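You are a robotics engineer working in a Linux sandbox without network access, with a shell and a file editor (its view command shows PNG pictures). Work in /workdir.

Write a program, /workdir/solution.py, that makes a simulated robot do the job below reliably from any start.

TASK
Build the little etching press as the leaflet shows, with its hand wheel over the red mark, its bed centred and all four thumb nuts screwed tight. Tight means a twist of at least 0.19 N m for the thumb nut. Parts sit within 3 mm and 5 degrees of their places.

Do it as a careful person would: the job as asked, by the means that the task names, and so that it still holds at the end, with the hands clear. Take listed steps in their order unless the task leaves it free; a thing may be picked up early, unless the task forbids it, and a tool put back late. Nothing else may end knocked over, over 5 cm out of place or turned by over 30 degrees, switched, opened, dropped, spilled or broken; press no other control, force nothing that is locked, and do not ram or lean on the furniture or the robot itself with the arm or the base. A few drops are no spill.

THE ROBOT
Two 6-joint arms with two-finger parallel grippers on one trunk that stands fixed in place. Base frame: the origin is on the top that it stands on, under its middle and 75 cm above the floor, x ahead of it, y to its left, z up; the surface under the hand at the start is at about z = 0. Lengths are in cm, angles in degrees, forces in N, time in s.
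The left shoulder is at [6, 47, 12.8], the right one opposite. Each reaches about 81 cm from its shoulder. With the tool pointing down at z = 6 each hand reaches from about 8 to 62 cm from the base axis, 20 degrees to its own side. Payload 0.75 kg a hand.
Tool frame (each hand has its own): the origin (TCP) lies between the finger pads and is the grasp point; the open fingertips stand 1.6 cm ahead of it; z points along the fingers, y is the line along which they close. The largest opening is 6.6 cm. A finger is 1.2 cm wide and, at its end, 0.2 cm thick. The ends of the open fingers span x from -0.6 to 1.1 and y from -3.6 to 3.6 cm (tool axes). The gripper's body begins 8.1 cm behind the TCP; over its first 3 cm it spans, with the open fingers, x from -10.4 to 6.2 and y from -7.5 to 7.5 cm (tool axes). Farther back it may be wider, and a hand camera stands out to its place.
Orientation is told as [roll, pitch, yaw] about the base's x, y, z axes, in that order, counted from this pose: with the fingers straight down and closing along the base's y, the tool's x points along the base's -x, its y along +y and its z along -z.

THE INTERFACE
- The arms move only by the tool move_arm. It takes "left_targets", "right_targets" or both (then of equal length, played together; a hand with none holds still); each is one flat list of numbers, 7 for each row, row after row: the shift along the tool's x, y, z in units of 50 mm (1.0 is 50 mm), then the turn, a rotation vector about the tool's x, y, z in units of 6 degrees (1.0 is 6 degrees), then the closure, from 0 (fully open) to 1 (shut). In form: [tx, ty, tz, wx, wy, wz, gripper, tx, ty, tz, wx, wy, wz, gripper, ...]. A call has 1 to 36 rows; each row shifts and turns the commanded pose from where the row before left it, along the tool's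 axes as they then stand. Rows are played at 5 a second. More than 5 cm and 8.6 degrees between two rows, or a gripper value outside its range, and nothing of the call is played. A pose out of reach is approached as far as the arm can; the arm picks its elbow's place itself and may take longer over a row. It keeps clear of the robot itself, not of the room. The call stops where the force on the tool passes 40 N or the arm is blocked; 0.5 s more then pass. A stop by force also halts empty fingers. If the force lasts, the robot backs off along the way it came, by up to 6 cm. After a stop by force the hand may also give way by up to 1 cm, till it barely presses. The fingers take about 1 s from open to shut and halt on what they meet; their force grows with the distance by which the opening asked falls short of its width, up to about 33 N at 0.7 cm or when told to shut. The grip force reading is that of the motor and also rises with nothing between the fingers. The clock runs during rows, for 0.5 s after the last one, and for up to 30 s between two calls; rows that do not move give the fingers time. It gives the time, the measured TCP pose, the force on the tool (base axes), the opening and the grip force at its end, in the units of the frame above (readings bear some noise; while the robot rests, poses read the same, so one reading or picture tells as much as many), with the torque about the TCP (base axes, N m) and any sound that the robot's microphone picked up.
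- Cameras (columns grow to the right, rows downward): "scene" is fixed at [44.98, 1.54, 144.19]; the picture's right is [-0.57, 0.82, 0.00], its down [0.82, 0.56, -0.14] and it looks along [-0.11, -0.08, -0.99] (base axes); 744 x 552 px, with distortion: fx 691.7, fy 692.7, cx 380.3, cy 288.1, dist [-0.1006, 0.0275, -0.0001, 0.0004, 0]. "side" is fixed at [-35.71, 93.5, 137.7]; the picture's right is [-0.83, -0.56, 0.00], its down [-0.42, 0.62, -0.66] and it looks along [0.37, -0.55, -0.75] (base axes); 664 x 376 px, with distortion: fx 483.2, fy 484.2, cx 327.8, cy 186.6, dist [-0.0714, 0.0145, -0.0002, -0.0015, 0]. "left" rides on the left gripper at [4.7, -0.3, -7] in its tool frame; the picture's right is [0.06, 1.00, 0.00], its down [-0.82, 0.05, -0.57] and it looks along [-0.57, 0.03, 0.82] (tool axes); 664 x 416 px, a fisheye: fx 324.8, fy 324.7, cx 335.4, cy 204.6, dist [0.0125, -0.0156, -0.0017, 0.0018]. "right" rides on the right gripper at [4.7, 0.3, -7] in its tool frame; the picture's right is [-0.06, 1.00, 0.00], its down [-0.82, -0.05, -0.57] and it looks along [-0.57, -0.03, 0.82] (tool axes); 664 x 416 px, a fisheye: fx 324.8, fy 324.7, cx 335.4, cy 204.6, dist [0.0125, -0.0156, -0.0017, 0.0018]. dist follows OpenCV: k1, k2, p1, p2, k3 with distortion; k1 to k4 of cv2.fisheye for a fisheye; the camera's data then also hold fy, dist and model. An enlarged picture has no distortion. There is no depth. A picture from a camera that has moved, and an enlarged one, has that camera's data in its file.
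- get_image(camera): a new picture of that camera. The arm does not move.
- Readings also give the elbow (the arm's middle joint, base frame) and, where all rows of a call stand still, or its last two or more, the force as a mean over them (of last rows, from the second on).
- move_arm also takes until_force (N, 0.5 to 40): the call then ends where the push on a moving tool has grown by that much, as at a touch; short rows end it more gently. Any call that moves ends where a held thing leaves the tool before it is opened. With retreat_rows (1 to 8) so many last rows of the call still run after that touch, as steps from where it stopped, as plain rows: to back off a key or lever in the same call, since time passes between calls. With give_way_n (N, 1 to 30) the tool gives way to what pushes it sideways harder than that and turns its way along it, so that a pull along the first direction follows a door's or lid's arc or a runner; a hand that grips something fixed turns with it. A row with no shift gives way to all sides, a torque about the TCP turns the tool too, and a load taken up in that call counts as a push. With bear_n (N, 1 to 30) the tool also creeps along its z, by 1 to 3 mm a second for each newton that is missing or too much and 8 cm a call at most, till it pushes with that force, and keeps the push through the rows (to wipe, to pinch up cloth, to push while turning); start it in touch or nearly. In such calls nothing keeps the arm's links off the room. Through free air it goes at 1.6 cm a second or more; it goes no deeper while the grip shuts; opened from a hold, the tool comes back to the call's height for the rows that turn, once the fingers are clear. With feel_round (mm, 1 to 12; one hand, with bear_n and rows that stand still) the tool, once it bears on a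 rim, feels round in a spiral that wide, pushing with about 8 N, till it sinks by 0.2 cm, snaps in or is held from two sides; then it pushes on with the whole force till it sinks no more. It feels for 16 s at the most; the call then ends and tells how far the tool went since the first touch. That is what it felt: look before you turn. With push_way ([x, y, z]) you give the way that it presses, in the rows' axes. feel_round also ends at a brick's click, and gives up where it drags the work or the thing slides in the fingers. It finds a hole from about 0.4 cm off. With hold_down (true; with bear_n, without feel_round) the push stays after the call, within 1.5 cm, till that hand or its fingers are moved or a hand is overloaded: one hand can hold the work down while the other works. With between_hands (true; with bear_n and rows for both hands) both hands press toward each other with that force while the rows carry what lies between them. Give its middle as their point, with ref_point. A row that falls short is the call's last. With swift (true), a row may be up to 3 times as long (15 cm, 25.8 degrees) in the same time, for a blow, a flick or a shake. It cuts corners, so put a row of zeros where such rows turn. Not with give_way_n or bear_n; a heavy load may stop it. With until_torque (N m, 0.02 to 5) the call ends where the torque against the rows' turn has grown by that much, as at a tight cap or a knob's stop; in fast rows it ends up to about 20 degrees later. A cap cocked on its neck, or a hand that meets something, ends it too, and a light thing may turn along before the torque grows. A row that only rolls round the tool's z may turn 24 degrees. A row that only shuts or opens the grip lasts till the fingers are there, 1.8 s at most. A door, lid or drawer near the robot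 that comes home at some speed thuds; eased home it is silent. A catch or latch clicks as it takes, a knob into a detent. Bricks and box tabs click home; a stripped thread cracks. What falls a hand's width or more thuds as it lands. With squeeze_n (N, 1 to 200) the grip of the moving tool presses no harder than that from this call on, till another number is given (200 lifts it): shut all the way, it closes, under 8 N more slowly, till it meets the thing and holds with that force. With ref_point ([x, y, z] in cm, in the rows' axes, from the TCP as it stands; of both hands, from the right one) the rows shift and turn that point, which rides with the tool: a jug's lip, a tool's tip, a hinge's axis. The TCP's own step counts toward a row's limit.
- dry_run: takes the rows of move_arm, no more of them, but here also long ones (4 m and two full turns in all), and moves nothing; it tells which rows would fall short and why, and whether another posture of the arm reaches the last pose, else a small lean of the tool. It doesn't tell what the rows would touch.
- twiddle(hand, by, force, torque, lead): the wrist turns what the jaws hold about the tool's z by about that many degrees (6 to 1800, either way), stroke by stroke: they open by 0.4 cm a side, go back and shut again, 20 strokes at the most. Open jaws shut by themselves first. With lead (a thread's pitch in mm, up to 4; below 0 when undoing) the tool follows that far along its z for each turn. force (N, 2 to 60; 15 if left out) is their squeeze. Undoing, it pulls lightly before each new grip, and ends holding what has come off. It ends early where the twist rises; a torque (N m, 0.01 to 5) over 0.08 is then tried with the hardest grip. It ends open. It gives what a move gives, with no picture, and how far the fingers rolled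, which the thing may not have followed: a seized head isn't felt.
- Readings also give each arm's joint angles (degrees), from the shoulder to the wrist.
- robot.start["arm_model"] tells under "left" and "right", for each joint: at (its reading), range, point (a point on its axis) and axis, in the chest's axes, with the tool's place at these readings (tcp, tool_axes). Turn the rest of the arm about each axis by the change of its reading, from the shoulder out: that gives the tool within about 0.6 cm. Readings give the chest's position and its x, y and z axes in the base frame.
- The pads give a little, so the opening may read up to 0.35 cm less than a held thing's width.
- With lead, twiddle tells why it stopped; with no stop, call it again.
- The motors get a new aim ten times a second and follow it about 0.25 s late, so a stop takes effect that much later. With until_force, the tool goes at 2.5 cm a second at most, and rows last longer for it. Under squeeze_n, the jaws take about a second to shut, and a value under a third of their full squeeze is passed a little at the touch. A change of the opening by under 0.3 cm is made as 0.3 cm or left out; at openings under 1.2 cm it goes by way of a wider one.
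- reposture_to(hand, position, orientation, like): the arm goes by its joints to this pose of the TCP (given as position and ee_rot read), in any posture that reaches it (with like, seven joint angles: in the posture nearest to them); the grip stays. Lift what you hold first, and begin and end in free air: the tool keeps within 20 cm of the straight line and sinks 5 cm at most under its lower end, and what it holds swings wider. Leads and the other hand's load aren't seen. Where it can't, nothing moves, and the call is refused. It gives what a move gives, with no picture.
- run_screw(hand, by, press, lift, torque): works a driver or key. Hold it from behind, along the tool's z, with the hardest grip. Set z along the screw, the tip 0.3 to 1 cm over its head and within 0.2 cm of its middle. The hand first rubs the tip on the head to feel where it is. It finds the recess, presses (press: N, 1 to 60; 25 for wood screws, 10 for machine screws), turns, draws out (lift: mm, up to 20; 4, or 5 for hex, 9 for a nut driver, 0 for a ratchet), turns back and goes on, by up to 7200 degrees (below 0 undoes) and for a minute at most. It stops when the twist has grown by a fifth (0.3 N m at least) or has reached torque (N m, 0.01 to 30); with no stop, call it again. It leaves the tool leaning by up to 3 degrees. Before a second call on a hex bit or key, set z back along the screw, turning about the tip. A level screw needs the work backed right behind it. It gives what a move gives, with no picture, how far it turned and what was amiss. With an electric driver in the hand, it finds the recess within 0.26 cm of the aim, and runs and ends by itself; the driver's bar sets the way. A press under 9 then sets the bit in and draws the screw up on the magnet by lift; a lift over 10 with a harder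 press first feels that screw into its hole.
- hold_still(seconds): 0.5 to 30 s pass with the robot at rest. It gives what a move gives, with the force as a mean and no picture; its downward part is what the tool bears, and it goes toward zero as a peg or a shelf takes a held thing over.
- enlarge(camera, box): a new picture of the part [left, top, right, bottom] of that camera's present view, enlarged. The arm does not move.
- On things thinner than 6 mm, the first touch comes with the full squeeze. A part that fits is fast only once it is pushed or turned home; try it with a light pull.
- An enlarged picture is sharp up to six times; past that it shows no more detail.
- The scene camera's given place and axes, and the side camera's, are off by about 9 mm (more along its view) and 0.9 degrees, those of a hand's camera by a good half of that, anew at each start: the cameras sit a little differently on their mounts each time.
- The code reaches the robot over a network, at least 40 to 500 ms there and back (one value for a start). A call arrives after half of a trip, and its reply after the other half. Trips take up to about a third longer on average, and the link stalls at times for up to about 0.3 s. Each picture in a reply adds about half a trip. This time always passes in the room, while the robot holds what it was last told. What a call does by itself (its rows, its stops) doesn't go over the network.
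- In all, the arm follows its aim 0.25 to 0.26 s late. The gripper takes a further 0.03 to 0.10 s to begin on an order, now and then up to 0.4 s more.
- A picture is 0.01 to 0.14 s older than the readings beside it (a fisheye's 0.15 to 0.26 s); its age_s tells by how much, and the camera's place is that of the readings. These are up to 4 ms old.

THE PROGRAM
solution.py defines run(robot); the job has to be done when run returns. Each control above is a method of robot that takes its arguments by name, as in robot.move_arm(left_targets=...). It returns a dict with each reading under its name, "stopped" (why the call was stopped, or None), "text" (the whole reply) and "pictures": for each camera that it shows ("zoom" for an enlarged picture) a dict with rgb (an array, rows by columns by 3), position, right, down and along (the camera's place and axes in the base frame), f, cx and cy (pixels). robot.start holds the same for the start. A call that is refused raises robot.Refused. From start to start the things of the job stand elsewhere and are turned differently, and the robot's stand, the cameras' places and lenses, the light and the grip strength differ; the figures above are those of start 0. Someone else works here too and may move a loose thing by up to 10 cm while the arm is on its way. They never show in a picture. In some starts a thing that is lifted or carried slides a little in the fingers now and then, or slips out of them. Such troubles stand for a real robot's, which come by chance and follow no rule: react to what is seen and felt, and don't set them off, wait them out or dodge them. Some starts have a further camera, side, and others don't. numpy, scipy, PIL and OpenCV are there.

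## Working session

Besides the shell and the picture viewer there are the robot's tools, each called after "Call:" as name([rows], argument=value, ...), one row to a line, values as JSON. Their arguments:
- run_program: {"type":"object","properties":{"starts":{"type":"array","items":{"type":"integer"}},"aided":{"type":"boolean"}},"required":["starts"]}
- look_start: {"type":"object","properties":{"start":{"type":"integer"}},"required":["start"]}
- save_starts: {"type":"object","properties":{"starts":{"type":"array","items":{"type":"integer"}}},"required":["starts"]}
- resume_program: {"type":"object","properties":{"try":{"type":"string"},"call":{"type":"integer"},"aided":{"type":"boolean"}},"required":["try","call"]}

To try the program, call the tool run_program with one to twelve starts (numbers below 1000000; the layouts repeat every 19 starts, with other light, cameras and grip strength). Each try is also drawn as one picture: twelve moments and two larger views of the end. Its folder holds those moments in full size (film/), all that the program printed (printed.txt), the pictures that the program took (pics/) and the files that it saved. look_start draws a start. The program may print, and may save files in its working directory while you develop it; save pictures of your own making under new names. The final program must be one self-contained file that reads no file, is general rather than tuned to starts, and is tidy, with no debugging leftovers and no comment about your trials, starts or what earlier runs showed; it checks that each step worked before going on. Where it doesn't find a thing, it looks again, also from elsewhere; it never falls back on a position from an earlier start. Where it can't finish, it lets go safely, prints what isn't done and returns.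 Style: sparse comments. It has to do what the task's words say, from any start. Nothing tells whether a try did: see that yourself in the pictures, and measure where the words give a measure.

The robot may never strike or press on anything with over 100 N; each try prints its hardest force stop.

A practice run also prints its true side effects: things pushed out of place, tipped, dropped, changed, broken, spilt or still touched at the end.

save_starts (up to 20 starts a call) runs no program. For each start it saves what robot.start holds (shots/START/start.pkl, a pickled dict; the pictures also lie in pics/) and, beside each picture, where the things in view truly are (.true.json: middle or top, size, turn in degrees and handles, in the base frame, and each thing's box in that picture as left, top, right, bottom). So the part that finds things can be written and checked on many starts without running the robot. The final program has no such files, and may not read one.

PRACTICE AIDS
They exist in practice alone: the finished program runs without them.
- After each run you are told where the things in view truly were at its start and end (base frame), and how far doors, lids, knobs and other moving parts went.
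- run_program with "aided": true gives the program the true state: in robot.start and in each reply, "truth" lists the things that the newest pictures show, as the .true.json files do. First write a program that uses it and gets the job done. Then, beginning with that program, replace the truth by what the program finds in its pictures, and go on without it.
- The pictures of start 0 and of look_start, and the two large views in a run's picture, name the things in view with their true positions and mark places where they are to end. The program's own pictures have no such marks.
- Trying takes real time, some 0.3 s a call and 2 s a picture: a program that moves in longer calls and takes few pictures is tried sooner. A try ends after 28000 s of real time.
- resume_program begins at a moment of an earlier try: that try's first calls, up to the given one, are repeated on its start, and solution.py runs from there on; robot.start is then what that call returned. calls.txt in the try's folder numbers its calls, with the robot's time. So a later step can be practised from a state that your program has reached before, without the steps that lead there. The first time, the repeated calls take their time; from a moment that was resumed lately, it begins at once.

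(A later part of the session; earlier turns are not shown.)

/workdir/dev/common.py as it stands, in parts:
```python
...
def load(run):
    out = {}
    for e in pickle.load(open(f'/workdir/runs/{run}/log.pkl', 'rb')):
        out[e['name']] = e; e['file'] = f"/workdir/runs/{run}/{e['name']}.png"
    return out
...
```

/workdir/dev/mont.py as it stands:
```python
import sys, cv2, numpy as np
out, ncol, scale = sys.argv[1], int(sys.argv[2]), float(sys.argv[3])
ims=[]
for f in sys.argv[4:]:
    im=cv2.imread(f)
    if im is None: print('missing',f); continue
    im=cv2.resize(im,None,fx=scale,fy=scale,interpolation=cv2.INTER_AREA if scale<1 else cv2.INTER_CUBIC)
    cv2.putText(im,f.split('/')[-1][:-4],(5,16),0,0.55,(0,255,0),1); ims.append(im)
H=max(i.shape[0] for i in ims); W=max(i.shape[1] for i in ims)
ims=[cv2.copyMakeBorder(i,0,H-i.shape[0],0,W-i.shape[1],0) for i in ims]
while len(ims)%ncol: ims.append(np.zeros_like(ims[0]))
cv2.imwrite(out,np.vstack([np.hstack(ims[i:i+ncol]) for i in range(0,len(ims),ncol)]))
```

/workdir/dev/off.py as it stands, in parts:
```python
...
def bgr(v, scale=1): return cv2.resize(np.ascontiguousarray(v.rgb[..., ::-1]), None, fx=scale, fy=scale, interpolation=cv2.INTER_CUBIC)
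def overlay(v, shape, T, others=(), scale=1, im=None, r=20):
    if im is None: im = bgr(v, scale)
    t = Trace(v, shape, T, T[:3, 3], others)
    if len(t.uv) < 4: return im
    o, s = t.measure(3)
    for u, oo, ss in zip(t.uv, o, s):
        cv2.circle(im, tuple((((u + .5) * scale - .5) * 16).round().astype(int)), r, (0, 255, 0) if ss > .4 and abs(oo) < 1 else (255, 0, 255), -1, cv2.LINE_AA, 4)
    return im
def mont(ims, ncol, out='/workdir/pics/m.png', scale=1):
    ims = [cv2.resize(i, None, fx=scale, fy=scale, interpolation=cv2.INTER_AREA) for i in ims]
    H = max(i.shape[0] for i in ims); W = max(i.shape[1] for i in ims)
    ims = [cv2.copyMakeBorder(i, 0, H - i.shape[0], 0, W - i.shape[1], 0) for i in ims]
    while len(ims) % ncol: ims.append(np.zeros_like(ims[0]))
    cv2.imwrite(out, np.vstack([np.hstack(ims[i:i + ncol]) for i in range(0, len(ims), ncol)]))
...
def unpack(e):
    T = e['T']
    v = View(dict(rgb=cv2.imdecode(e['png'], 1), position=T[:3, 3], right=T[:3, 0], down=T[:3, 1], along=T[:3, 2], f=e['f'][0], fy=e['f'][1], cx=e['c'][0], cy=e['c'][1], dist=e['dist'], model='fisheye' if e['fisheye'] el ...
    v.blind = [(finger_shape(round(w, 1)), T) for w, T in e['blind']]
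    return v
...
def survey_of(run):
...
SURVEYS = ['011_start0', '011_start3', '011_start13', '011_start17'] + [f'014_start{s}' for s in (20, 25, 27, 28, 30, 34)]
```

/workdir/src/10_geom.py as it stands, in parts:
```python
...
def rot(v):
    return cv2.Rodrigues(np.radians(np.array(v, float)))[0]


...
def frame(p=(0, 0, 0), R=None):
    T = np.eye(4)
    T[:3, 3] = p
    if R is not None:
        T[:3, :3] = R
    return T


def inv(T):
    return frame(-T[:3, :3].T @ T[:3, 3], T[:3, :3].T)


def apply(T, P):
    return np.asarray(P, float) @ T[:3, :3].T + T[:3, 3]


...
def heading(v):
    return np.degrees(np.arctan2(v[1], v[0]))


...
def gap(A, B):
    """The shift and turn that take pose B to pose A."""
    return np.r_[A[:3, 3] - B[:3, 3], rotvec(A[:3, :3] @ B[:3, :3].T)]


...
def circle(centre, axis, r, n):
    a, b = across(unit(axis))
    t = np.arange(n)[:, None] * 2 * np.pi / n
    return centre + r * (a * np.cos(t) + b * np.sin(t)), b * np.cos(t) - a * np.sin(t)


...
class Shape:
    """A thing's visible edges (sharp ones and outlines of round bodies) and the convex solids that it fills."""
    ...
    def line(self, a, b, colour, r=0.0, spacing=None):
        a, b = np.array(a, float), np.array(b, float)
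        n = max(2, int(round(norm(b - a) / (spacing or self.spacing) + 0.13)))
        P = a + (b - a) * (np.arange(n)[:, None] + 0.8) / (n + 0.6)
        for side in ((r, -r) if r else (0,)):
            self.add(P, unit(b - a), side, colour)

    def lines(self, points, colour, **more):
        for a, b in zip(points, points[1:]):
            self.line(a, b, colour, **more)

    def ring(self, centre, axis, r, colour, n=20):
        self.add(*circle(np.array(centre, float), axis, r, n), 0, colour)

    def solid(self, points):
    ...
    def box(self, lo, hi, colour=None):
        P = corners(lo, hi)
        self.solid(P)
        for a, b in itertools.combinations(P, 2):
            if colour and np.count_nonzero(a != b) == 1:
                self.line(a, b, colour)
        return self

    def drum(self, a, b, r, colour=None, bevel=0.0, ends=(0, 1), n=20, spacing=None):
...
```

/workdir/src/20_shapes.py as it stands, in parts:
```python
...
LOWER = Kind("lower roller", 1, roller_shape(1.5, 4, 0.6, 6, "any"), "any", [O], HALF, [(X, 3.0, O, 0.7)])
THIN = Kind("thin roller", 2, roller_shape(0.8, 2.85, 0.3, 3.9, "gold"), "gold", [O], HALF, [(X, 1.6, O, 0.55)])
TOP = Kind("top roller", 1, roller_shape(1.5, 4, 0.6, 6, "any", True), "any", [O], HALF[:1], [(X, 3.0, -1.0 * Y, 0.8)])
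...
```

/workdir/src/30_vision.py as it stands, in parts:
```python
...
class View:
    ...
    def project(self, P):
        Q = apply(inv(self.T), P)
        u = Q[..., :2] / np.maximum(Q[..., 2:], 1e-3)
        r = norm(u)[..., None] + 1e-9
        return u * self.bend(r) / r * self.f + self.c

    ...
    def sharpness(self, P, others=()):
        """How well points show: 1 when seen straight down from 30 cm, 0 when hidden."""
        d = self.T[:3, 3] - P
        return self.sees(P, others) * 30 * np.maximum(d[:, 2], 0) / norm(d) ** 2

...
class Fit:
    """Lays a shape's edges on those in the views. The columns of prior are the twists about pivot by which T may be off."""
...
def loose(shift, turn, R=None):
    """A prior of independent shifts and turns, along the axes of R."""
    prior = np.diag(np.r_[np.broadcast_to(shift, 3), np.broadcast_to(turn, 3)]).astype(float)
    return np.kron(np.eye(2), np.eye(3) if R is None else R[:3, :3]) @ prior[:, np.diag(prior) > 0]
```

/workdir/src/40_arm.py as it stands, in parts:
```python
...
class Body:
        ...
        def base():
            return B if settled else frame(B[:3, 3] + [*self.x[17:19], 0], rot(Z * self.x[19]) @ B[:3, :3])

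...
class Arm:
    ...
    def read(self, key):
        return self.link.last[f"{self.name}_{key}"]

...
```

```bash
cd /workdir && grep -v "glide\|fit \|__init__" runs/015_start3/log.txt | cut -c1-170 | sed -n '151,260p'; grep "c85[2-9]\|c86[01] " runs/015_start3/log.txt | cut -c1-170
```

```text
  1633 c1109  redo j6 -0.9 aim 0.1 w 2.23 g 32.9 F [-2.1, 1.4, 0.5] [-0.12, 0.0, 0.31] tcp-nut [-0.09  0.24  1.39]
  1634 c1110  redo j6 0.6 aim 1.6 w 2.23 g 33.0 F [-0.9, -0.8, 1.2] [0.05, -0.02, 0.41] tcp-nut [-0.08  0.24  1.39]
  1635 c1111  redo j6 2.1 aim 3.1 w 2.23 g 33.5 F [-0.5, -0.5, 1.9] [-0.01, -0.01, 0.38] tcp-nut [-0.08  0.25  1.39]
  1637 c1115  NUT [ 0.1  -0.02 -0.  ] 0.61 tilt 0.2 yaw 22.6
  1639 c1116  fill ======== thumb nut [ 3.   -5.   10.15] cpu12 MB274
  1651 c1122   refind -> [ 27.39 -34.88   1.66] yaw-3 tilt0.0
  1651 c1122   pick right (27.4,-34.9,1.7) l0 e123 r0.00 o4.0
  1658 c1127   pick -> ok w2.2
  1662 c1131   inspect -> True held [-0.22  0.03  1.14] w2.2
  1662 c1131   base_seen -> [0. 0. 0. 0. 0. 0.]
  1662 c1131   insert right (35.2,-5.7,12.2) l0 e46 r0.10 o3.3
  1669 c1137   insert -> BLOCKED
  1672 c1141   inspect -> True held [-0.24  0.02  0.94] w2.2
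  1672 c1141   base_seen -> [0. 0. 0. 0. 0. 0.]
  1684 c1146   inspect -> True held [-0.27  0.03  0.96] w2.2
  1684 c1146   put_down right (14.0,0.0,0.8) l16 e85 r0.00 o3.3
  1695 c1156   refind -> [14.09 -0.04  0.86] yaw0 tilt0.0
  1695 c1156   pick right (14.1,-0.0,0.9) l0 e69 r0.00 o4.0
  1703 c1161   pick -> ok w2.23
  1714 c1166   inspect -> True held [0.06 0.02 1.2 ] w2.2
  1714 c1166   base_seen -> [0. 0. 0. 0. 0. 0.]
  1714 c1166   insert right (35.2,-5.7,12.2) l3 e43 r0.10 o3.3
  1723 c1175   insert -> BLOCKED
  1726 c1179   inspect -> True held [-0.02  0.03  1.01] w2.2
  1726 c1179   base_seen -> [0. 0. 0. 0. 0. 0.]
  1738 c1184   inspect -> True held [-0.02  0.03  1.01] w2.2
  1738 c1184   put_down right (14.0,0.0,0.8) l12 e82 r0.00 o3.3
  1748 c1193   refind -> [13.99  0.13  0.84] yaw0 tilt0.0
  1748 c1193   pick right (14.0,0.1,0.8) l0 e69 r0.00 o4.0
  1757 c1200   pick -> ok w2.38
  1766 c1204   inspect -> True held [0.05 0.02 1.2 ] w2.38
  1766 c1204   base_seen -> [0. 0. 0. 0. 0. 0.]
  1766 c1204   insert right (35.2,-5.7,12.2) l0 e47 r0.10 o3.3
  1774 c1211   insert -> BLOCKED
  1777 c1215   inspect -> True held [0.03 0.02 1.14] w2.38
  1777 c1215   base_seen -> [0. 0. 0. 0. 0. 0.]
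  1777 c1215   insert right (35.2,-5.7,12.2) l4 e47 r0.10 o3.3
  1782 c1219   insert -> BLOCKED
  1785 c1223   inspect -> True held [0.03 0.03 1.15] w2.38
  1785 c1223   base_seen -> [0. 0. 0. 0. 0. 0.]
  1785 c1223   insert right (35.2,-5.7,12.2) l5 e44 r0.10 o3.3
  1792 c1228   insert -> BLOCKED
  1794 c1232   inspect -> True held [0.03 0.03 1.15] w2.38
  1794 c1232   base_seen -> [0. 0. 0. 0. 0. 0.]
  1794 c1232   insert right (35.2,-5.7,12.2) l4 e42 r0.10 o3.3
  1800 c1236   insert -> BLOCKED
  1805 c1240   inspect -> True held [0.08 0.03 1.09] w2.38
  1805 c1240   base_seen -> [0. 0. 0. 0. 0. 0.]
  1805 c1240   insert right (35.2,-5.7,12.2) l5 e43 r0.10 o3.3
  1813 c1247   insert -> BLOCKED
  1819 c1251   inspect -> True held [0.05 0.03 1.04] w2.38
  1819 c1251   base_seen -> [0. 0. 0. 0. 0. 0.]
  1819 c1251   insert right (35.2,-5.7,12.2) l4 e41 r0.10 o3.3
  1834 c1266   insert -> BLOCKED
  1841 c1270   inspect -> True held [0.05 0.03 1.05] w2.38
  1841 c1270   base_seen -> [0. 0. 0. 0. 0. 0.]
  1841 c1270   insert right (35.2,-5.7,12.2) l4 e53 r0.10 o3.3
  1849 c1277   insert -> BLOCKED
  1852 c1281   inspect -> True held [-0.05  0.03  0.99] w2.38
  1852 c1281   base_seen -> [0. 0. 0. 0. 0. 0.]
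  1864 c1286   inspect -> True held [-0.05  0.02  1.  ] w2.38
  1864 c1286   put_down right (14.0,0.0,0.8) l23 e92 r0.00 o3.3
  1877 c1295   refind -> [ 33.66 -22.69   1.67] yaw1 tilt0.0
  1877 c1295   pick right (33.7,-22.7,1.7) l0 e98 r0.00 o4.0
  1885 c1301   pick -> ok w2.2
  1892 c1305   inspect -> True held [-0.08  0.03  1.24] w2.2
  1892 c1305   base_seen -> [0. 0. 0. 0. 0. 0.]
  1892 c1305   insert right (35.2,-5.7,12.2) l1 e47 r0.10 o3.3
  1898 c1309   insert -> BLOCKED
  1904 c1313   inspect -> True held [-0.09  0.03  1.2 ] w2.2
  1904 c1313   base_seen -> [0. 0. 0. 0. 0. 0.]
  1904 c1313   insert right (35.2,-5.7,12.2) l1 e45 r0.10 o3.3
  1910 c1318   insert -> BLOCKED
  1916 c1322   inspect -> True held [-0.07  0.03  1.15] w2.2
  1916 c1322   base_seen -> [0. 0. 0. 0. 0. 0.]
  1916 c1322   insert right (35.2,-5.7,12.2) l2 e48 r0.10 o3.3
  1927 c1332   insert -> BLOCKED
  1933 c1336   inspect -> True held [-0.07  0.03  1.13] w2.2
  1933 c1336   base_seen -> [0. 0. 0. 0. 0. 0.]
  1933 c1336   insert right (35.2,-5.7,12.2) l3 e47 r0.10 o3.3
  1941 c1343   insert -> BLOCKED
  1947 c1347   inspect -> True held [-0.06  0.03  1.09] w2.2
  1947 c1347   base_seen -> [0. 0. 0. 0. 0. 0.]
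  1947 c1347   insert right (35.2,-5.7,12.2) l2 e50 r0.10 o3.3
  1957 c1357   insert -> BLOCKED
  1957 c1357   fill RAISED Unfinished('a thumb nut would not go into its place')
  1957 c1357  UNFINISHED a thumb nut would not go into its place
  1962 c1359  END 23.49383736
  1317 c852    fit thumb nut 0.60 n80 d[ 0.13  0.29  0.   -0.3   0.01 -7.96] all 0.60
  1317 c852  NUT [ 0.18  0.31 -0.02] 0.60 tilt 0.5 yaw 19.0
  1318 c853  glide -> z12.53 miss [-2.55  1.33 -0.17  0.42  0.92  2.62] F[15.6  2.8 -0.8]
  1320 c854  glide -> z12.53 miss [-2.48  1.37 -0.17  0.22  0.89  3.03] F[21.3  8.5 -0.9]
  1321 c855  glide -> z12.53 miss [-2.3   1.51 -0.16  0.02  0.65  3.34] F[23.6 10.2  1.5]
  1322 c856  glide -> z12.53 miss [-2.33  1.43 -0.18  0.78  0.11  2.27] F[14.1 -4.7  6.1]
  1323 c857  glide -> z12.53 miss [-2.26  1.5  -0.16 -0.24  0.71  3.46] F[21.1  8.2  5.1]
  1324 c858  glide -> z12.53 miss [-2.29  1.43 -0.15  0.33  0.3   2.4 ] F[13.6 -4.8  9.2]
  1326 c861    fit thumb nut 0.63 n78 d[-0.22 -0.1   0.04  0.3  -0.12 -1.05] all 0.63
  1326 c861  NUT [-0.04  0.21  0.03] 0.63 tilt 0.3 yaw 18.0
```

```bash
cd /workdir
time python3 dev/det2.py
```

```text
011_start0 17s top MISS | bed 0.61 | bea 0.57 0.48 0.48 0.45!0.7@[24. 21.  3.]t2 | bri 0.51 0.52 | thi 0.58 0.55 | thu 0.66 0.60 0.56 0.53 | low 0.36!34.8@[ 52. -21.   1.]t0 | sle 0.58 0.58!34.4@[40. 16.  1.]t87 0.55 0.50
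011_start3 17s top 0.39 | bed 0.75 | bea 0.53 0.52 0.53 0.54 | bri 0.73 0.73 | thi 0.66 0.61 | thu 0.60 0.62 0.61 0.60 | low 0.39!1.1@[37. 18.  2.]t1 | sle 0.66 0.55 0.50 0.47!0.7@[ 21. -33.   1.]t85
011_start13 18s top 0.54 | bed 0.61 | bea 0.70 0.58 0.57 0.41 | bri 0.72 0.68 | thi 0.60 0.58 | thu 0.71 0.62 0.54 0.44 | low 0.60 | sle 0.65 0.63 0.52 0.51
011_start17 16s top MISS | bed 0.76 | bea 0.65 0.64 0.60 0.60 | bri 0.86 0.69 | thi 0.67 0.66 | thu 0.64 0.65 0.62 0.52 | low 0.61 | sle 0.63!15.2@[ 41. -40.   2.]t90 0.60!0.3@[ 19. -44.   0.]t90 0.57 0.55!16.3@[ 39. -41.   2.]t90
014_start20 17s top MISS | bed 0.66 | bea 0.62 0.59 0.56!0.4@[20. 19.  2.]t173 0.54 | bri 0.72 0.59 | thi 0.60 0.59 | thu 0.62 0.53 0.50 0.48 | low 0.49 | sle 0.66 0.63!0.7@[ 18. -42.   0.]t1 0.55 0.52
014_start25 17s top MISS | bed 0.62 | bea 0.57 0.54 0.50 0.49 | bri 0.69 0.68 | thi 0.66 0.65 | thu 0.73 0.67 0.61 0.57 | low 0.35!14.5@[52. 12.  1.]t3 | sle 0.58 0.53 0.57 0.55
014_start27 18s top MISS | bed 0.73 | bea 0.75 0.69 0.69 0.54 | bri 0.81 0.75 | thi 0.69 0.68 | thu 0.59 0.56 0.52 0.53 | low 0.55 | sle 0.60 0.59 0.57 0.50!0.7@[ 19. -16.   0.]t1
014_start28 18s top MISS | bed 0.54 | bea 0.51 0.50!0.9@[28. 12.  1.]t170 0.45!1.2@[48. 25.  2.]t174 0.40 | bri 0.66 0.52!0.9@[28. 31.  0.]t3 | thi 0.48 0.38!0.7@[43. 32.  1.]t0 | thu 0.55 0.50 0.37 MISS | low MISS | sle 0.61!0.8@[ 18. -42.   1.]t2 0.53!45.4@[39. 22.  1.]t87 0.52!1.0@[ 19. -34.   1.]t5 0.46
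014_start30 19s top 0.46 | bed 0.67 | bea 0.72 0.65 0.62 0.41 | bri 0.76 0.69 | thi 0.68 0.66 | thu 0.72 0.66 0.61 0.58 | low 0.54 | sle 0.75 0.64 0.57 0.48
014_start34 19s top MISS | bed 0.62 | bea 0.65 0.62 0.59 0.39 | bri 0.73 0.68 | thi 0.68 0.65 | thu 0.72 0.65 0.59 0.53 | low 0.59 | sle 0.65 0.58 0.52 0.48
real	1m32.182s
user	2m59.381s
sys	0m1.010s
```

```bash
cd /workdir && python3 dev/mont.py pics/m.png 2 0.9 pics/det_011_start0.png pics/det_014_start28.png pics/det_014_start25.png pics/det_011_start17.png
```

```text
(no output)
```

View /workdir/pics/m.png

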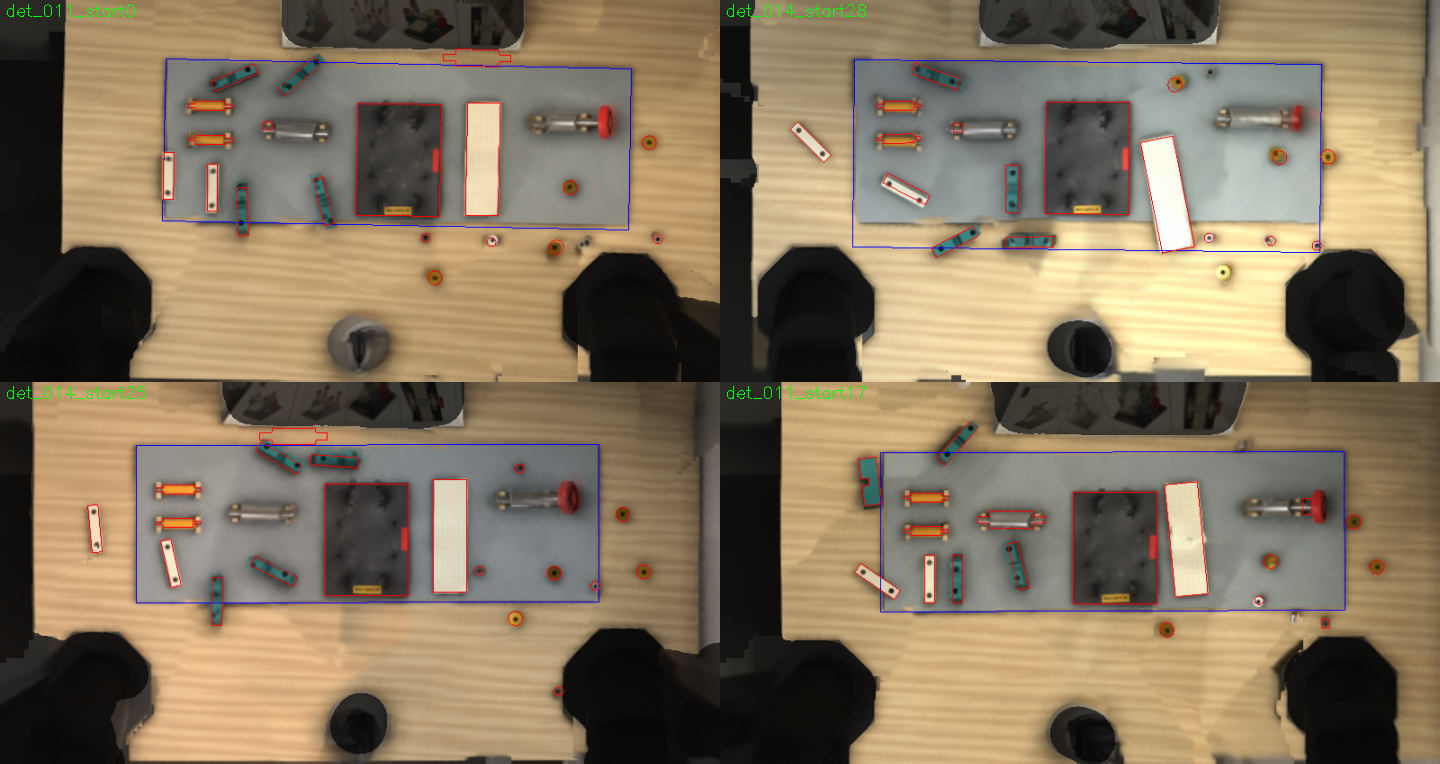

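```bash
cd /workdir && cat > dev/rol1.py <<'EOF'
exec(open('/workdir/dev/off.py').read())
ims = []
for run in SURVEYS:
    job, views, truth = survey_of(run); s = run
    for kind in (LOWER, TOP):
        c = [t[1] for t in truth if t[0] is kind][0] + (1.6 * Y if kind is TOP else 0)
        T = frame(c)
        worth = [v.sharpness(apply(T, kind.shape.hull)).mean() for v in views]
        vs = [views[i] for i in np.argsort(worth)[:-4:-1] if worth[i] > 0.4 * max(worth)]
        f = Fit(vs, kind.shape, T, loose((.4, .4, .05), (.5, .5, 3)))
        s += f' | {kind.name[:3]} {f.score:.2f} n{f.count} {len(vs)} {gap(f.T, T)[[0, 1, 2, 5]]}'
        if run in ('011_start0', '014_start25', '014_start28', '014_start34'):
            v = vs[0]; im = overlay(v, kind.shape, f.T, scale=2, r=16); u = (v.project(c - (1.6 * Y if kind is TOP else 0)) * 2).astype(int)
            ims.append(cv2.getRectSubPix(im, (380, 300), tuple(map(float, u))))
    print(s)
mont(ims, 4)
EOF
python3 dev/rol1.py
```

```text
011_start0 | low 0.31 n374 3 [ 0.72 -0.39 -0.01 -1.67] | top 0.53 n494 3 [ 0.12 -0.11  0.01 -1.17]
011_start3 | low 0.45 n378 3 [ 0.15  0.01 -0.03  0.7 ] | top 0.51 n502 3 [ 0.15  0.04 -0.04  0.55]
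011_start13 | low 0.47 n350 3 [ 0.03  0.01 -0.02  0.39] | top 0.54 n516 3 [ 0.17 -0.08  0.   -0.31]
011_start17 | low 0.60 n396 3 [ 0.14 -0.04 -0.02 -0.05] | top 0.35 n307 2 [ 0.15  0.07 -0.01  0.3 ]
014_start20 | low 0.48 n387 3 [ 0.27 -0.11 -0.01 -1.4 ] | top 0.40 n448 3 [ 0.13 -0.07  0.01 -0.4 ]
014_start25 | low 0.29 n380 3 [ 0.48 -0.17 -0.   -0.17] | top 0.48 n519 3 [ 0.1   0.04 -0.    0.25]
014_start27 | low 0.54 n341 3 [ 0.01 -0.01 -0.03 -0.04] | top 0.46 n469 3 [-0.06  0.06 -0.03  0.05]
014_start28 | low 0.45 n389 3 [-0.18 -0.21  0.   -0.38] | top 0.49 n581 3 [ 0.05 -0.22  0.02  0.36]
014_start30 | low 0.49 n344 3 [ 0.11 -0.05 -0.02 -1.03] | top 0.38 n584 3 [-0.01  0.01 -0.04 -1.21]
014_start34 | low 0.54 n404 3 [ 0.12 -0.08 -0.08 -0.61] | top 0.56 n435 3 [ 0.05  0.17  0.01 -0.26]
```

View /workdir/pics/m.png

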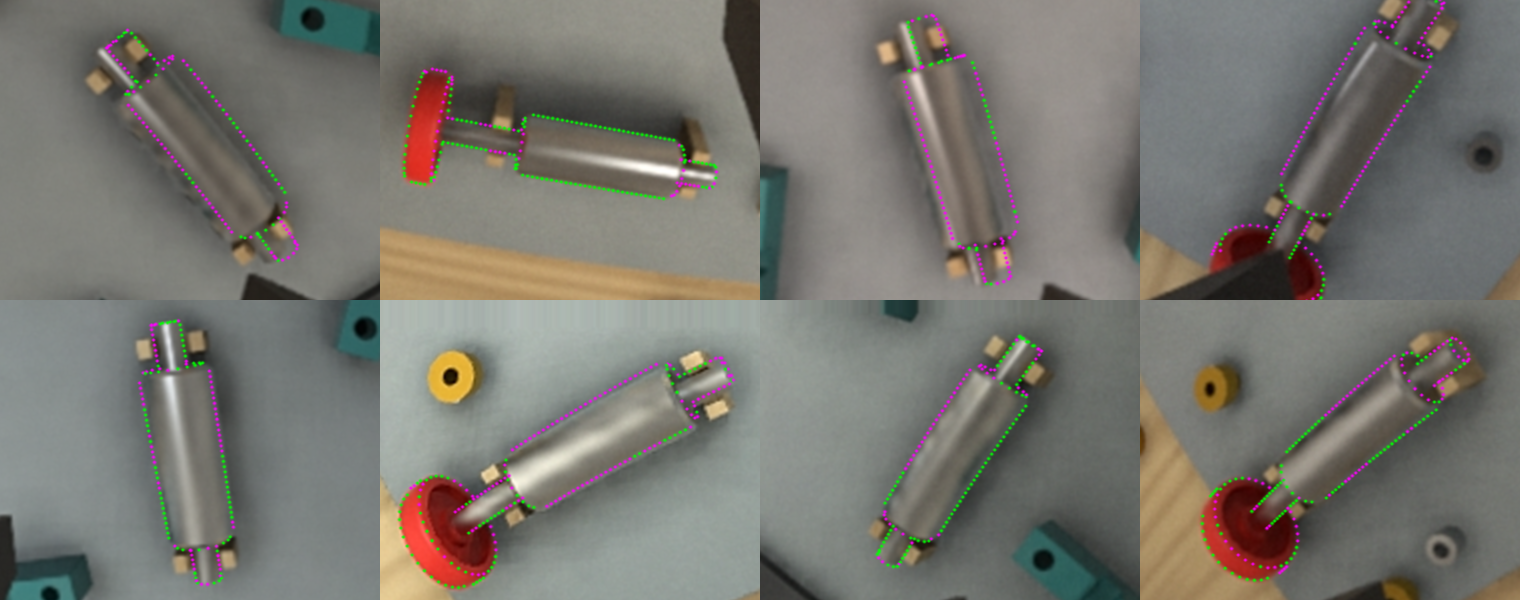

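```bash
cd /workdir && cat > dev/rol2.py <<'EOF'
exec(open('/workdir/dev/off.py').read())
ims = []
for f in sorted(glob.glob('/workdir/runs/011_start3/v*_refind.pkl') + glob.glob('/workdir/runs/011_start13/v*_refind.pkl')):
    d = pickle.load(open(f, 'rb'))
    if 'roller' in d['fits'][0]['kind']:
        vs = [unpack(e) for e in d['views']]; v = [v for v in vs if not v.fisheye]
        print(f, d['fits'][0]['kind'], d['fits'][0]['T'][:3, 3], len(v))
        if v: ims.append(bgr(v[0]))
mont(ims[:8], 4, scale=.6)
EOF
python3 dev/rol2.py
```

```text
/workdir/runs/011_start13/v0120_refind.pkl lower roller [33.09 17.14  2.53] 1
/workdir/runs/011_start13/v0142_refind.pkl thin roller [31.07 32.    1.81] 1
/workdir/runs/011_start13/v0162_refind.pkl thin roller [20.59 -1.15  4.75] 1
/workdir/runs/011_start13/v0190_refind.pkl thin roller [37.02 32.16  1.84] 1
/workdir/runs/011_start3/v0140_refind.pkl lower roller [37.   17.82  2.61] 1
/workdir/runs/011_start3/v0167_refind.pkl thin roller [40.81 32.81  2.04] 1
/workdir/runs/011_start3/v0188_refind.pkl thin roller [34.81 32.81  1.93] 1
/workdir/runs/011_start3/v0643_refind.pkl top roller [ 39.69 -29.89   3.96] 1
```

View /workdir/pics/m.png

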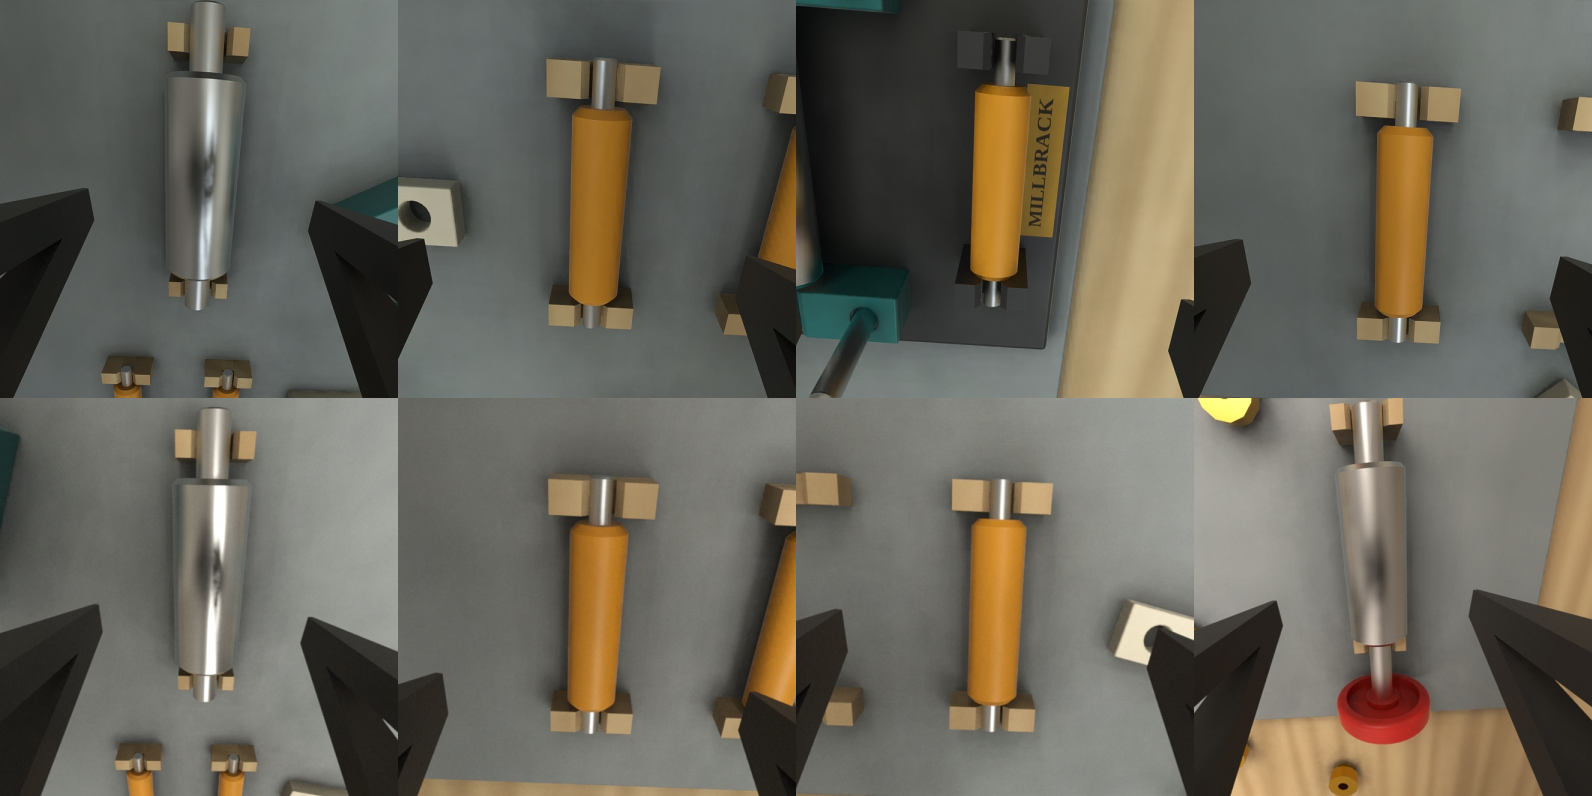

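```bash
cd /workdir && cat > dev/rol3.py <<'EOF'
exec(open('/workdir/dev/off.py').read())
from multiprocessing import Pool
def make(kind, p):
    s = Shape(0.2); c = 'gold' if kind is THIN else 'any'
    r, half, bev, bl, axle, end = (p[k] for k in ('r', 'half', 'bev', 'bl', 'axle', 'end'))
    s.drum(-(half - bl) * Y, (half - bl) * Y, r, c, ends=())
    for k in (-1, 1): s.ring(k * half * Y, Y, r - bev, c)
    s.solid(np.r_[circle(half * Y, Y, r - bev, 12)[0], circle(-half * Y, Y, r - bev, 12)[0]])
    s.drum(half * Y, end * Y, axle, 'any', ends=(1,), n=12)
    s.drum(-half * Y, -(p['w0'] if kind is TOP else end) * Y, axle, 'any', ends=() if kind is TOP else (1,), n=12)
    if kind is TOP: s.drum(-p['w0'] * Y, -p['w1'] * Y, p['wr'], 'red', p['wb'], n=36)
    for a, b in itertools.product((-1, 1), repeat=2):
        x0, x1, y0, y1, top = p['x0'] * a, p['x1'] * a, p['y0'] * b, p['y1'] * b, p['top']
        s.box((x0, y0, -1), (x1, y1, top))
        s.lines([(x0, y0, top), (x1, y0, top), (x1, y1, top), (x0, y1, top)], 'any', spacing=0.12)
        s.line((x0, y0, top), (x0, y1, top), 'any', spacing=0.12)
    return s
def job(i):
    kind = (THIN, LOWER, TOP)[i]; data = []
    z = (2.0, 2.6, 3.9)[i]
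    for f in sorted(glob.glob('/workdir/runs/011_start*/v*_refind.pkl')):
        d = pickle.load(open(f, 'rb')); T = d['fits'][0]['T']
        if d['fits'][0]['kind'] == kind.name and abs(T[2, 3] - z) < .4 and T[0, 3] < 48:
            vs = [v for v in map(unpack, d['views']) if not v.fisheye]
            if vs: eye = vs[0].T[:3, 3]; data.append([vs, frame(eye + (T[:3, 3] - eye) * (z - eye[2]) / (T[2, 3] - eye[2]), rot(Z * heading(T[:3, 0])) if kind is not TOP else np.eye(3))])
    p = [dict(r=.8, half=2.85, bev=.2, bl=.2, axle=.3, end=3.9, x0=.53, x1=1.3, y0=3., y1=3.8, top=.4), dict(r=1.5, half=4., bev=.2, bl=.2, axle=.6, end=6., x0=.85, x1=1.45, y0=4.55, y1=5.4, top=.6),
         dict(r=1.5, half=4., bev=.2, bl=.2, axle=.6, end=6., x0=.85, x1=1.45, y0=4.55, y1=5.4, top=.6, w0=7.9, w1=9.2, wr=2.8, wb=.15)][i]
    def score(p, keep=False):
        s = make(kind, p); tot = 0
        for e in data:
            f = Fit(e[0], s, e[1], loose((.1, .1, .04), (.2, .2, 1)), search=keep); tot += f.score / len(data)
            if keep: e[1] = f.T; e[1][2, 3] = z
        return tot
    for step in (.1, .05, .02):
        score(p, True)
        for k in p:
            vals = p[k] + step * np.arange(-3, 4); vals = vals[vals > 0.02] if k != 'top' else vals
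            p[k] = float(vals[np.argmax([score(dict(p, **{k: v})) for v in vals])])
        print(kind.name, len(data), f'{score(p):.2f}', {k: round(v, 2) for k, v in p.items()}, flush=True)
    score(p, True)
    return [overlay(e[0][0], make(kind, p), e[1], r=24) for e in data[:2]]
with Pool(2) as pool: ims = sum(pool.map(job, range(3)), [])
mont(ims, 3, scale=.75)
EOF
time python3 dev/rol3.py
```

```text
lower roller 4 0.54 {'r': 1.5, 'half': 4.0, 'bev': 0.5, 'bl': 0.2, 'axle': 0.6, 'end': 6.0, 'x0': 0.85, 'x1': 1.35, 'y0': 4.85, 'y1': 5.2, 'top': 0.6}
thin roller 6 0.56 {'r': 0.8, 'half': 2.85, 'bev': 0.2, 'bl': 0.1, 'axle': 0.3, 'end': 3.9, 'x0': 0.33, 'x1': 1.4, 'y0': 3.0, 'y1': 3.8, 'top': 0.3}
lower roller 4 0.58 {'r': 1.5, 'half': 4.0, 'bev': 0.65, 'bl': 0.15, 'axle': 0.6, 'end': 5.95, 'x0': 0.85, 'x1': 1.3, 'y0': 5.0, 'y1': 5.2, 'top': 0.55}
lower roller 4 0.59 {'r': 1.5, 'half': 4.0, 'bev': 0.63, 'bl': 0.21, 'axle': 0.6, 'end': 5.95, 'x0': 0.91, 'x1': 1.3, 'y0': 5.06, 'y1': 5.22, 'top': 0.53}
thin roller 6 0.70 {'r': 0.8, 'half': 2.8, 'bev': 0.2, 'bl': 0.1, 'axle': 0.3, 'end': 3.85, 'x0': 0.38, 'x1': 1.45, 'y0': 3.0, 'y1': 3.8, 'top': 0.3}
thin roller 6 0.73 {'r': 0.8, 'half': 2.8, 'bev': 0.2, 'bl': 0.06, 'axle': 0.3, 'end': 3.85, 'x0': 0.38, 'x1': 1.45, 'y0': 2.98, 'y1': 3.8, 'top': 0.3}multiprocessing.pool.RemoteTraceback: 
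"""
Traceback (most recent call last):
  File "/workdir/dev/rol3.py", line 38, in job
    p[k] = float(vals[np.argmax([score(dict(p, **{k: v})) for v in vals])])
                                 ~~~~~^^^^^^^^^^^^^^^^^^^
  File "/workdir/dev/rol3.py", line 29, in score
    s = make(kind, p); tot = 0
  File "/workdir/dev/rol3.py", line 14, in make
    s.box((x0, y0, -1), (x1, y1, top))
    ~~~~~^^^^^^^^^^^^^^^^^^^^^^^^^^^^^
  File "/workdir/src/10_geom.py", line 142, in box
    self.solid(P)
    ~~~~~~~~~~^^^
  File "/workdir/src/10_geom.py", line 132, in solid
    hull, centre = ConvexHull(points), np.mean(points, 0)
                   ~~~~~~~~~~^^^^^^^^
  File "scipy/spatial/_qhull.pyx", line 2492, in scipy.spatial._qhull.ConvexHull.__init__
  File "scipy/spatial/_qhull.pyx", line 356, in scipy.spatial._qhull._Qhull.__init__
scipy.spatial._qhull.QhullError: QH6013 qhull input error: input is less than 3-dimensional since all points have the same x coordinate -1.15

While executing:  | qhull i Qt
Options selected for Qhull 2020.2.r 2020/08/31:
  run-id 1374064718  incidence  Qtriangulate  _pre-merge  _zero-centrum
  _max-width 1.6  Error-roundoff 6.3e-15  _one-merge 4.4e-14
  _near-inside 2.2e-13  Visible-distance 1.3e-14  U-max-coplanar 1.3e-14
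  Width-outside 2.5e-14  _wide-facet 7.5e-14  _maxoutside 5e-14

"""

The above exception was the direct cause of the following exception:

Traceback (most recent call last):
  File "/workdir/dev/rol3.py", line 42, in <module>
    with Pool(2) as pool: ims = sum(pool.map(job, range(3)), [])
                                    ~~~~~~~~^^^^^^^^^^^^^^^
scipy.spatial._qhull.QhullError: QH6013 qhull input error: input is less than 3-dimensional since all points have the same x coordinate -1.15

While executing:  | qhull i Qt
Options selected for Qhull 2020.2.r 2020/08/31:
  run-id 1374064718  incidence  Qtriangulate  _pre-merge  _zero-centrum
  _max-width 1.6  Error-roundoff 6.3e-15  _one-merge 4.4e-14
  _near-inside 2.2e-13  Visible-distance 1.3e-14  U-max-coplanar 1.3e-14
  Width-outside 2.5e-14  _wide-facet 7.5e-14  _maxoutside 5e-14


real	0m15.560s
user	0m24.856s
sys	0m0.332s
```

View /workdir/pics/m.png

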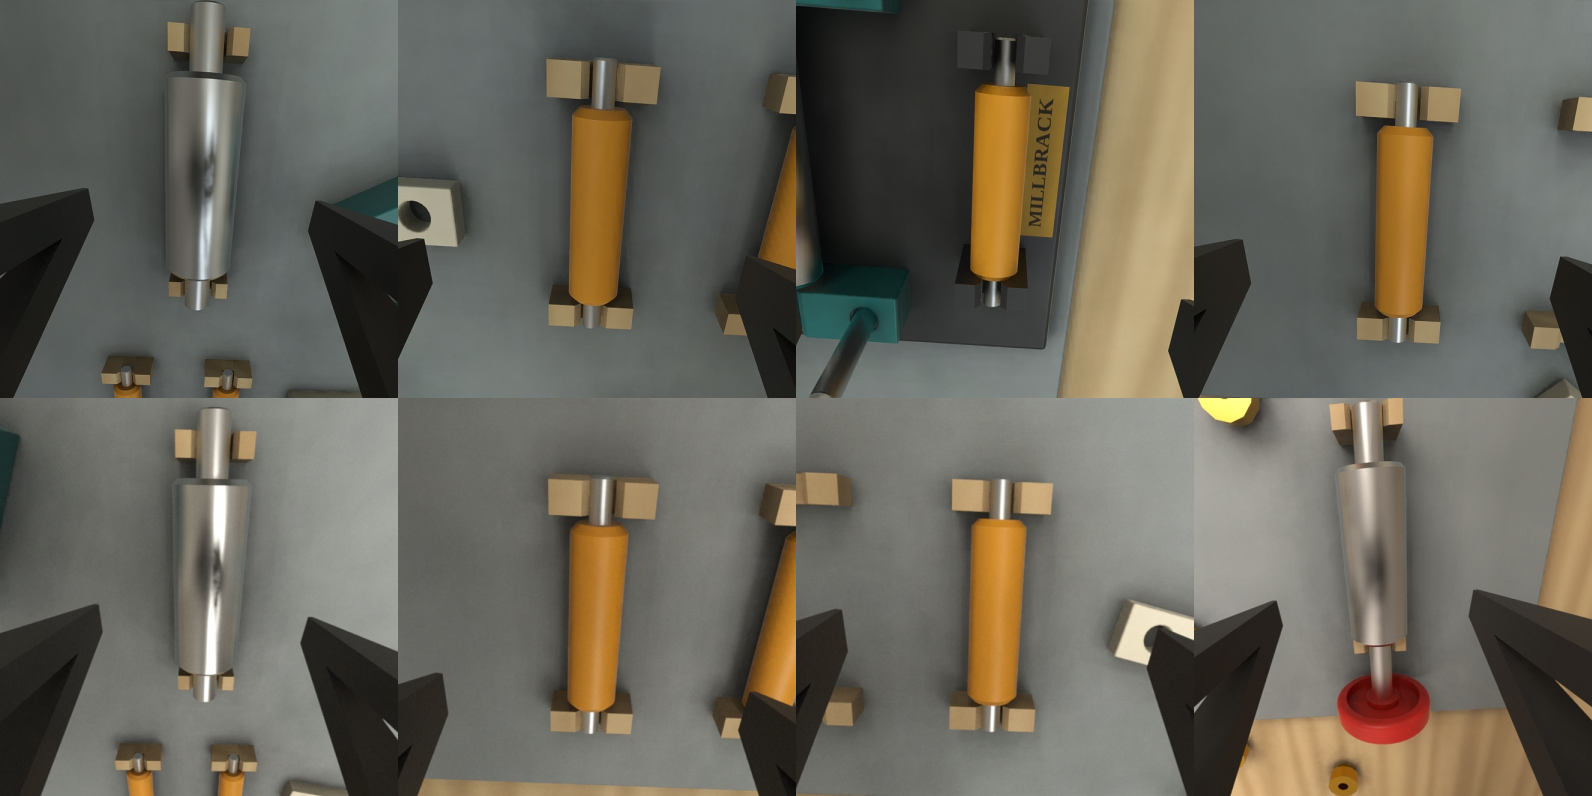

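```bash
cd /workdir && cat > dev/rol4.py <<'EOF'
exec(open('/workdir/dev/off.py').read())
ims = []
for f, z, top, L in (('011_start13/v0142', 2.0, .3, 4.5), ('011_start3/v0188', 2.0, .3, 4.5), ('011_start13/v0120', 2.6, .6, 6.5), ('011_start3/v0140', 2.6, .6, 6.5), ('011_start3/v0643', 3.9, .6, 6.5)):
    d = pickle.load(open(f'/workdir/runs/{f}_refind.pkl', 'rb')); T = d['fits'][0]['T']
    v = [v for v in map(unpack, d['views']) if not v.fisheye][0]; eye = v.T[:3, 3]
    T = frame(eye + (T[:3, 3] - eye) * (z - eye[2]) / (T[2, 3] - eye[2]), rot(Z * ((heading(T[:3, 0]) + 90) % 180 - 90)))
    k = 75
    g = np.dstack([*np.meshgrid(np.arange(-2, 2, 1 / k), np.arange(-6.5, 6.5, 1 / k)), np.full((13 * k, 4 * k), top)])
    uv = v.project(apply(T, g)).astype(np.float32)
    im = cv2.remap(np.ascontiguousarray(v.rgb[..., ::-1]), uv[..., 0], uv[..., 1], cv2.INTER_CUBIC)
    for a in np.arange(-6, 6.1, .5):
        for b in np.arange(-1.5, 1.6, .5): cv2.circle(im, (int((b + 2) * k), int((a + 6.5) * k)), 2 if a % 1 == 0 and b % 1 == 0 else 1, (0, 0, 255), -1)
    print(f, apply(inv(T), eye)); ims.append(im)
mont(ims, 5)
EOF
python3 dev/rol4.py
```

```text
011_start13/v0142 [-0.06  4.23 13.16]
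011_start3/v0188 [ 0.4  -2.77 14.75]
011_start13/v0120 [-0.19 -2.9  13.44]
011_start3/v0140 [ 0.6  -3.79 13.63]
011_start3/v0643 [-0.13  2.62 14.4 ]
```

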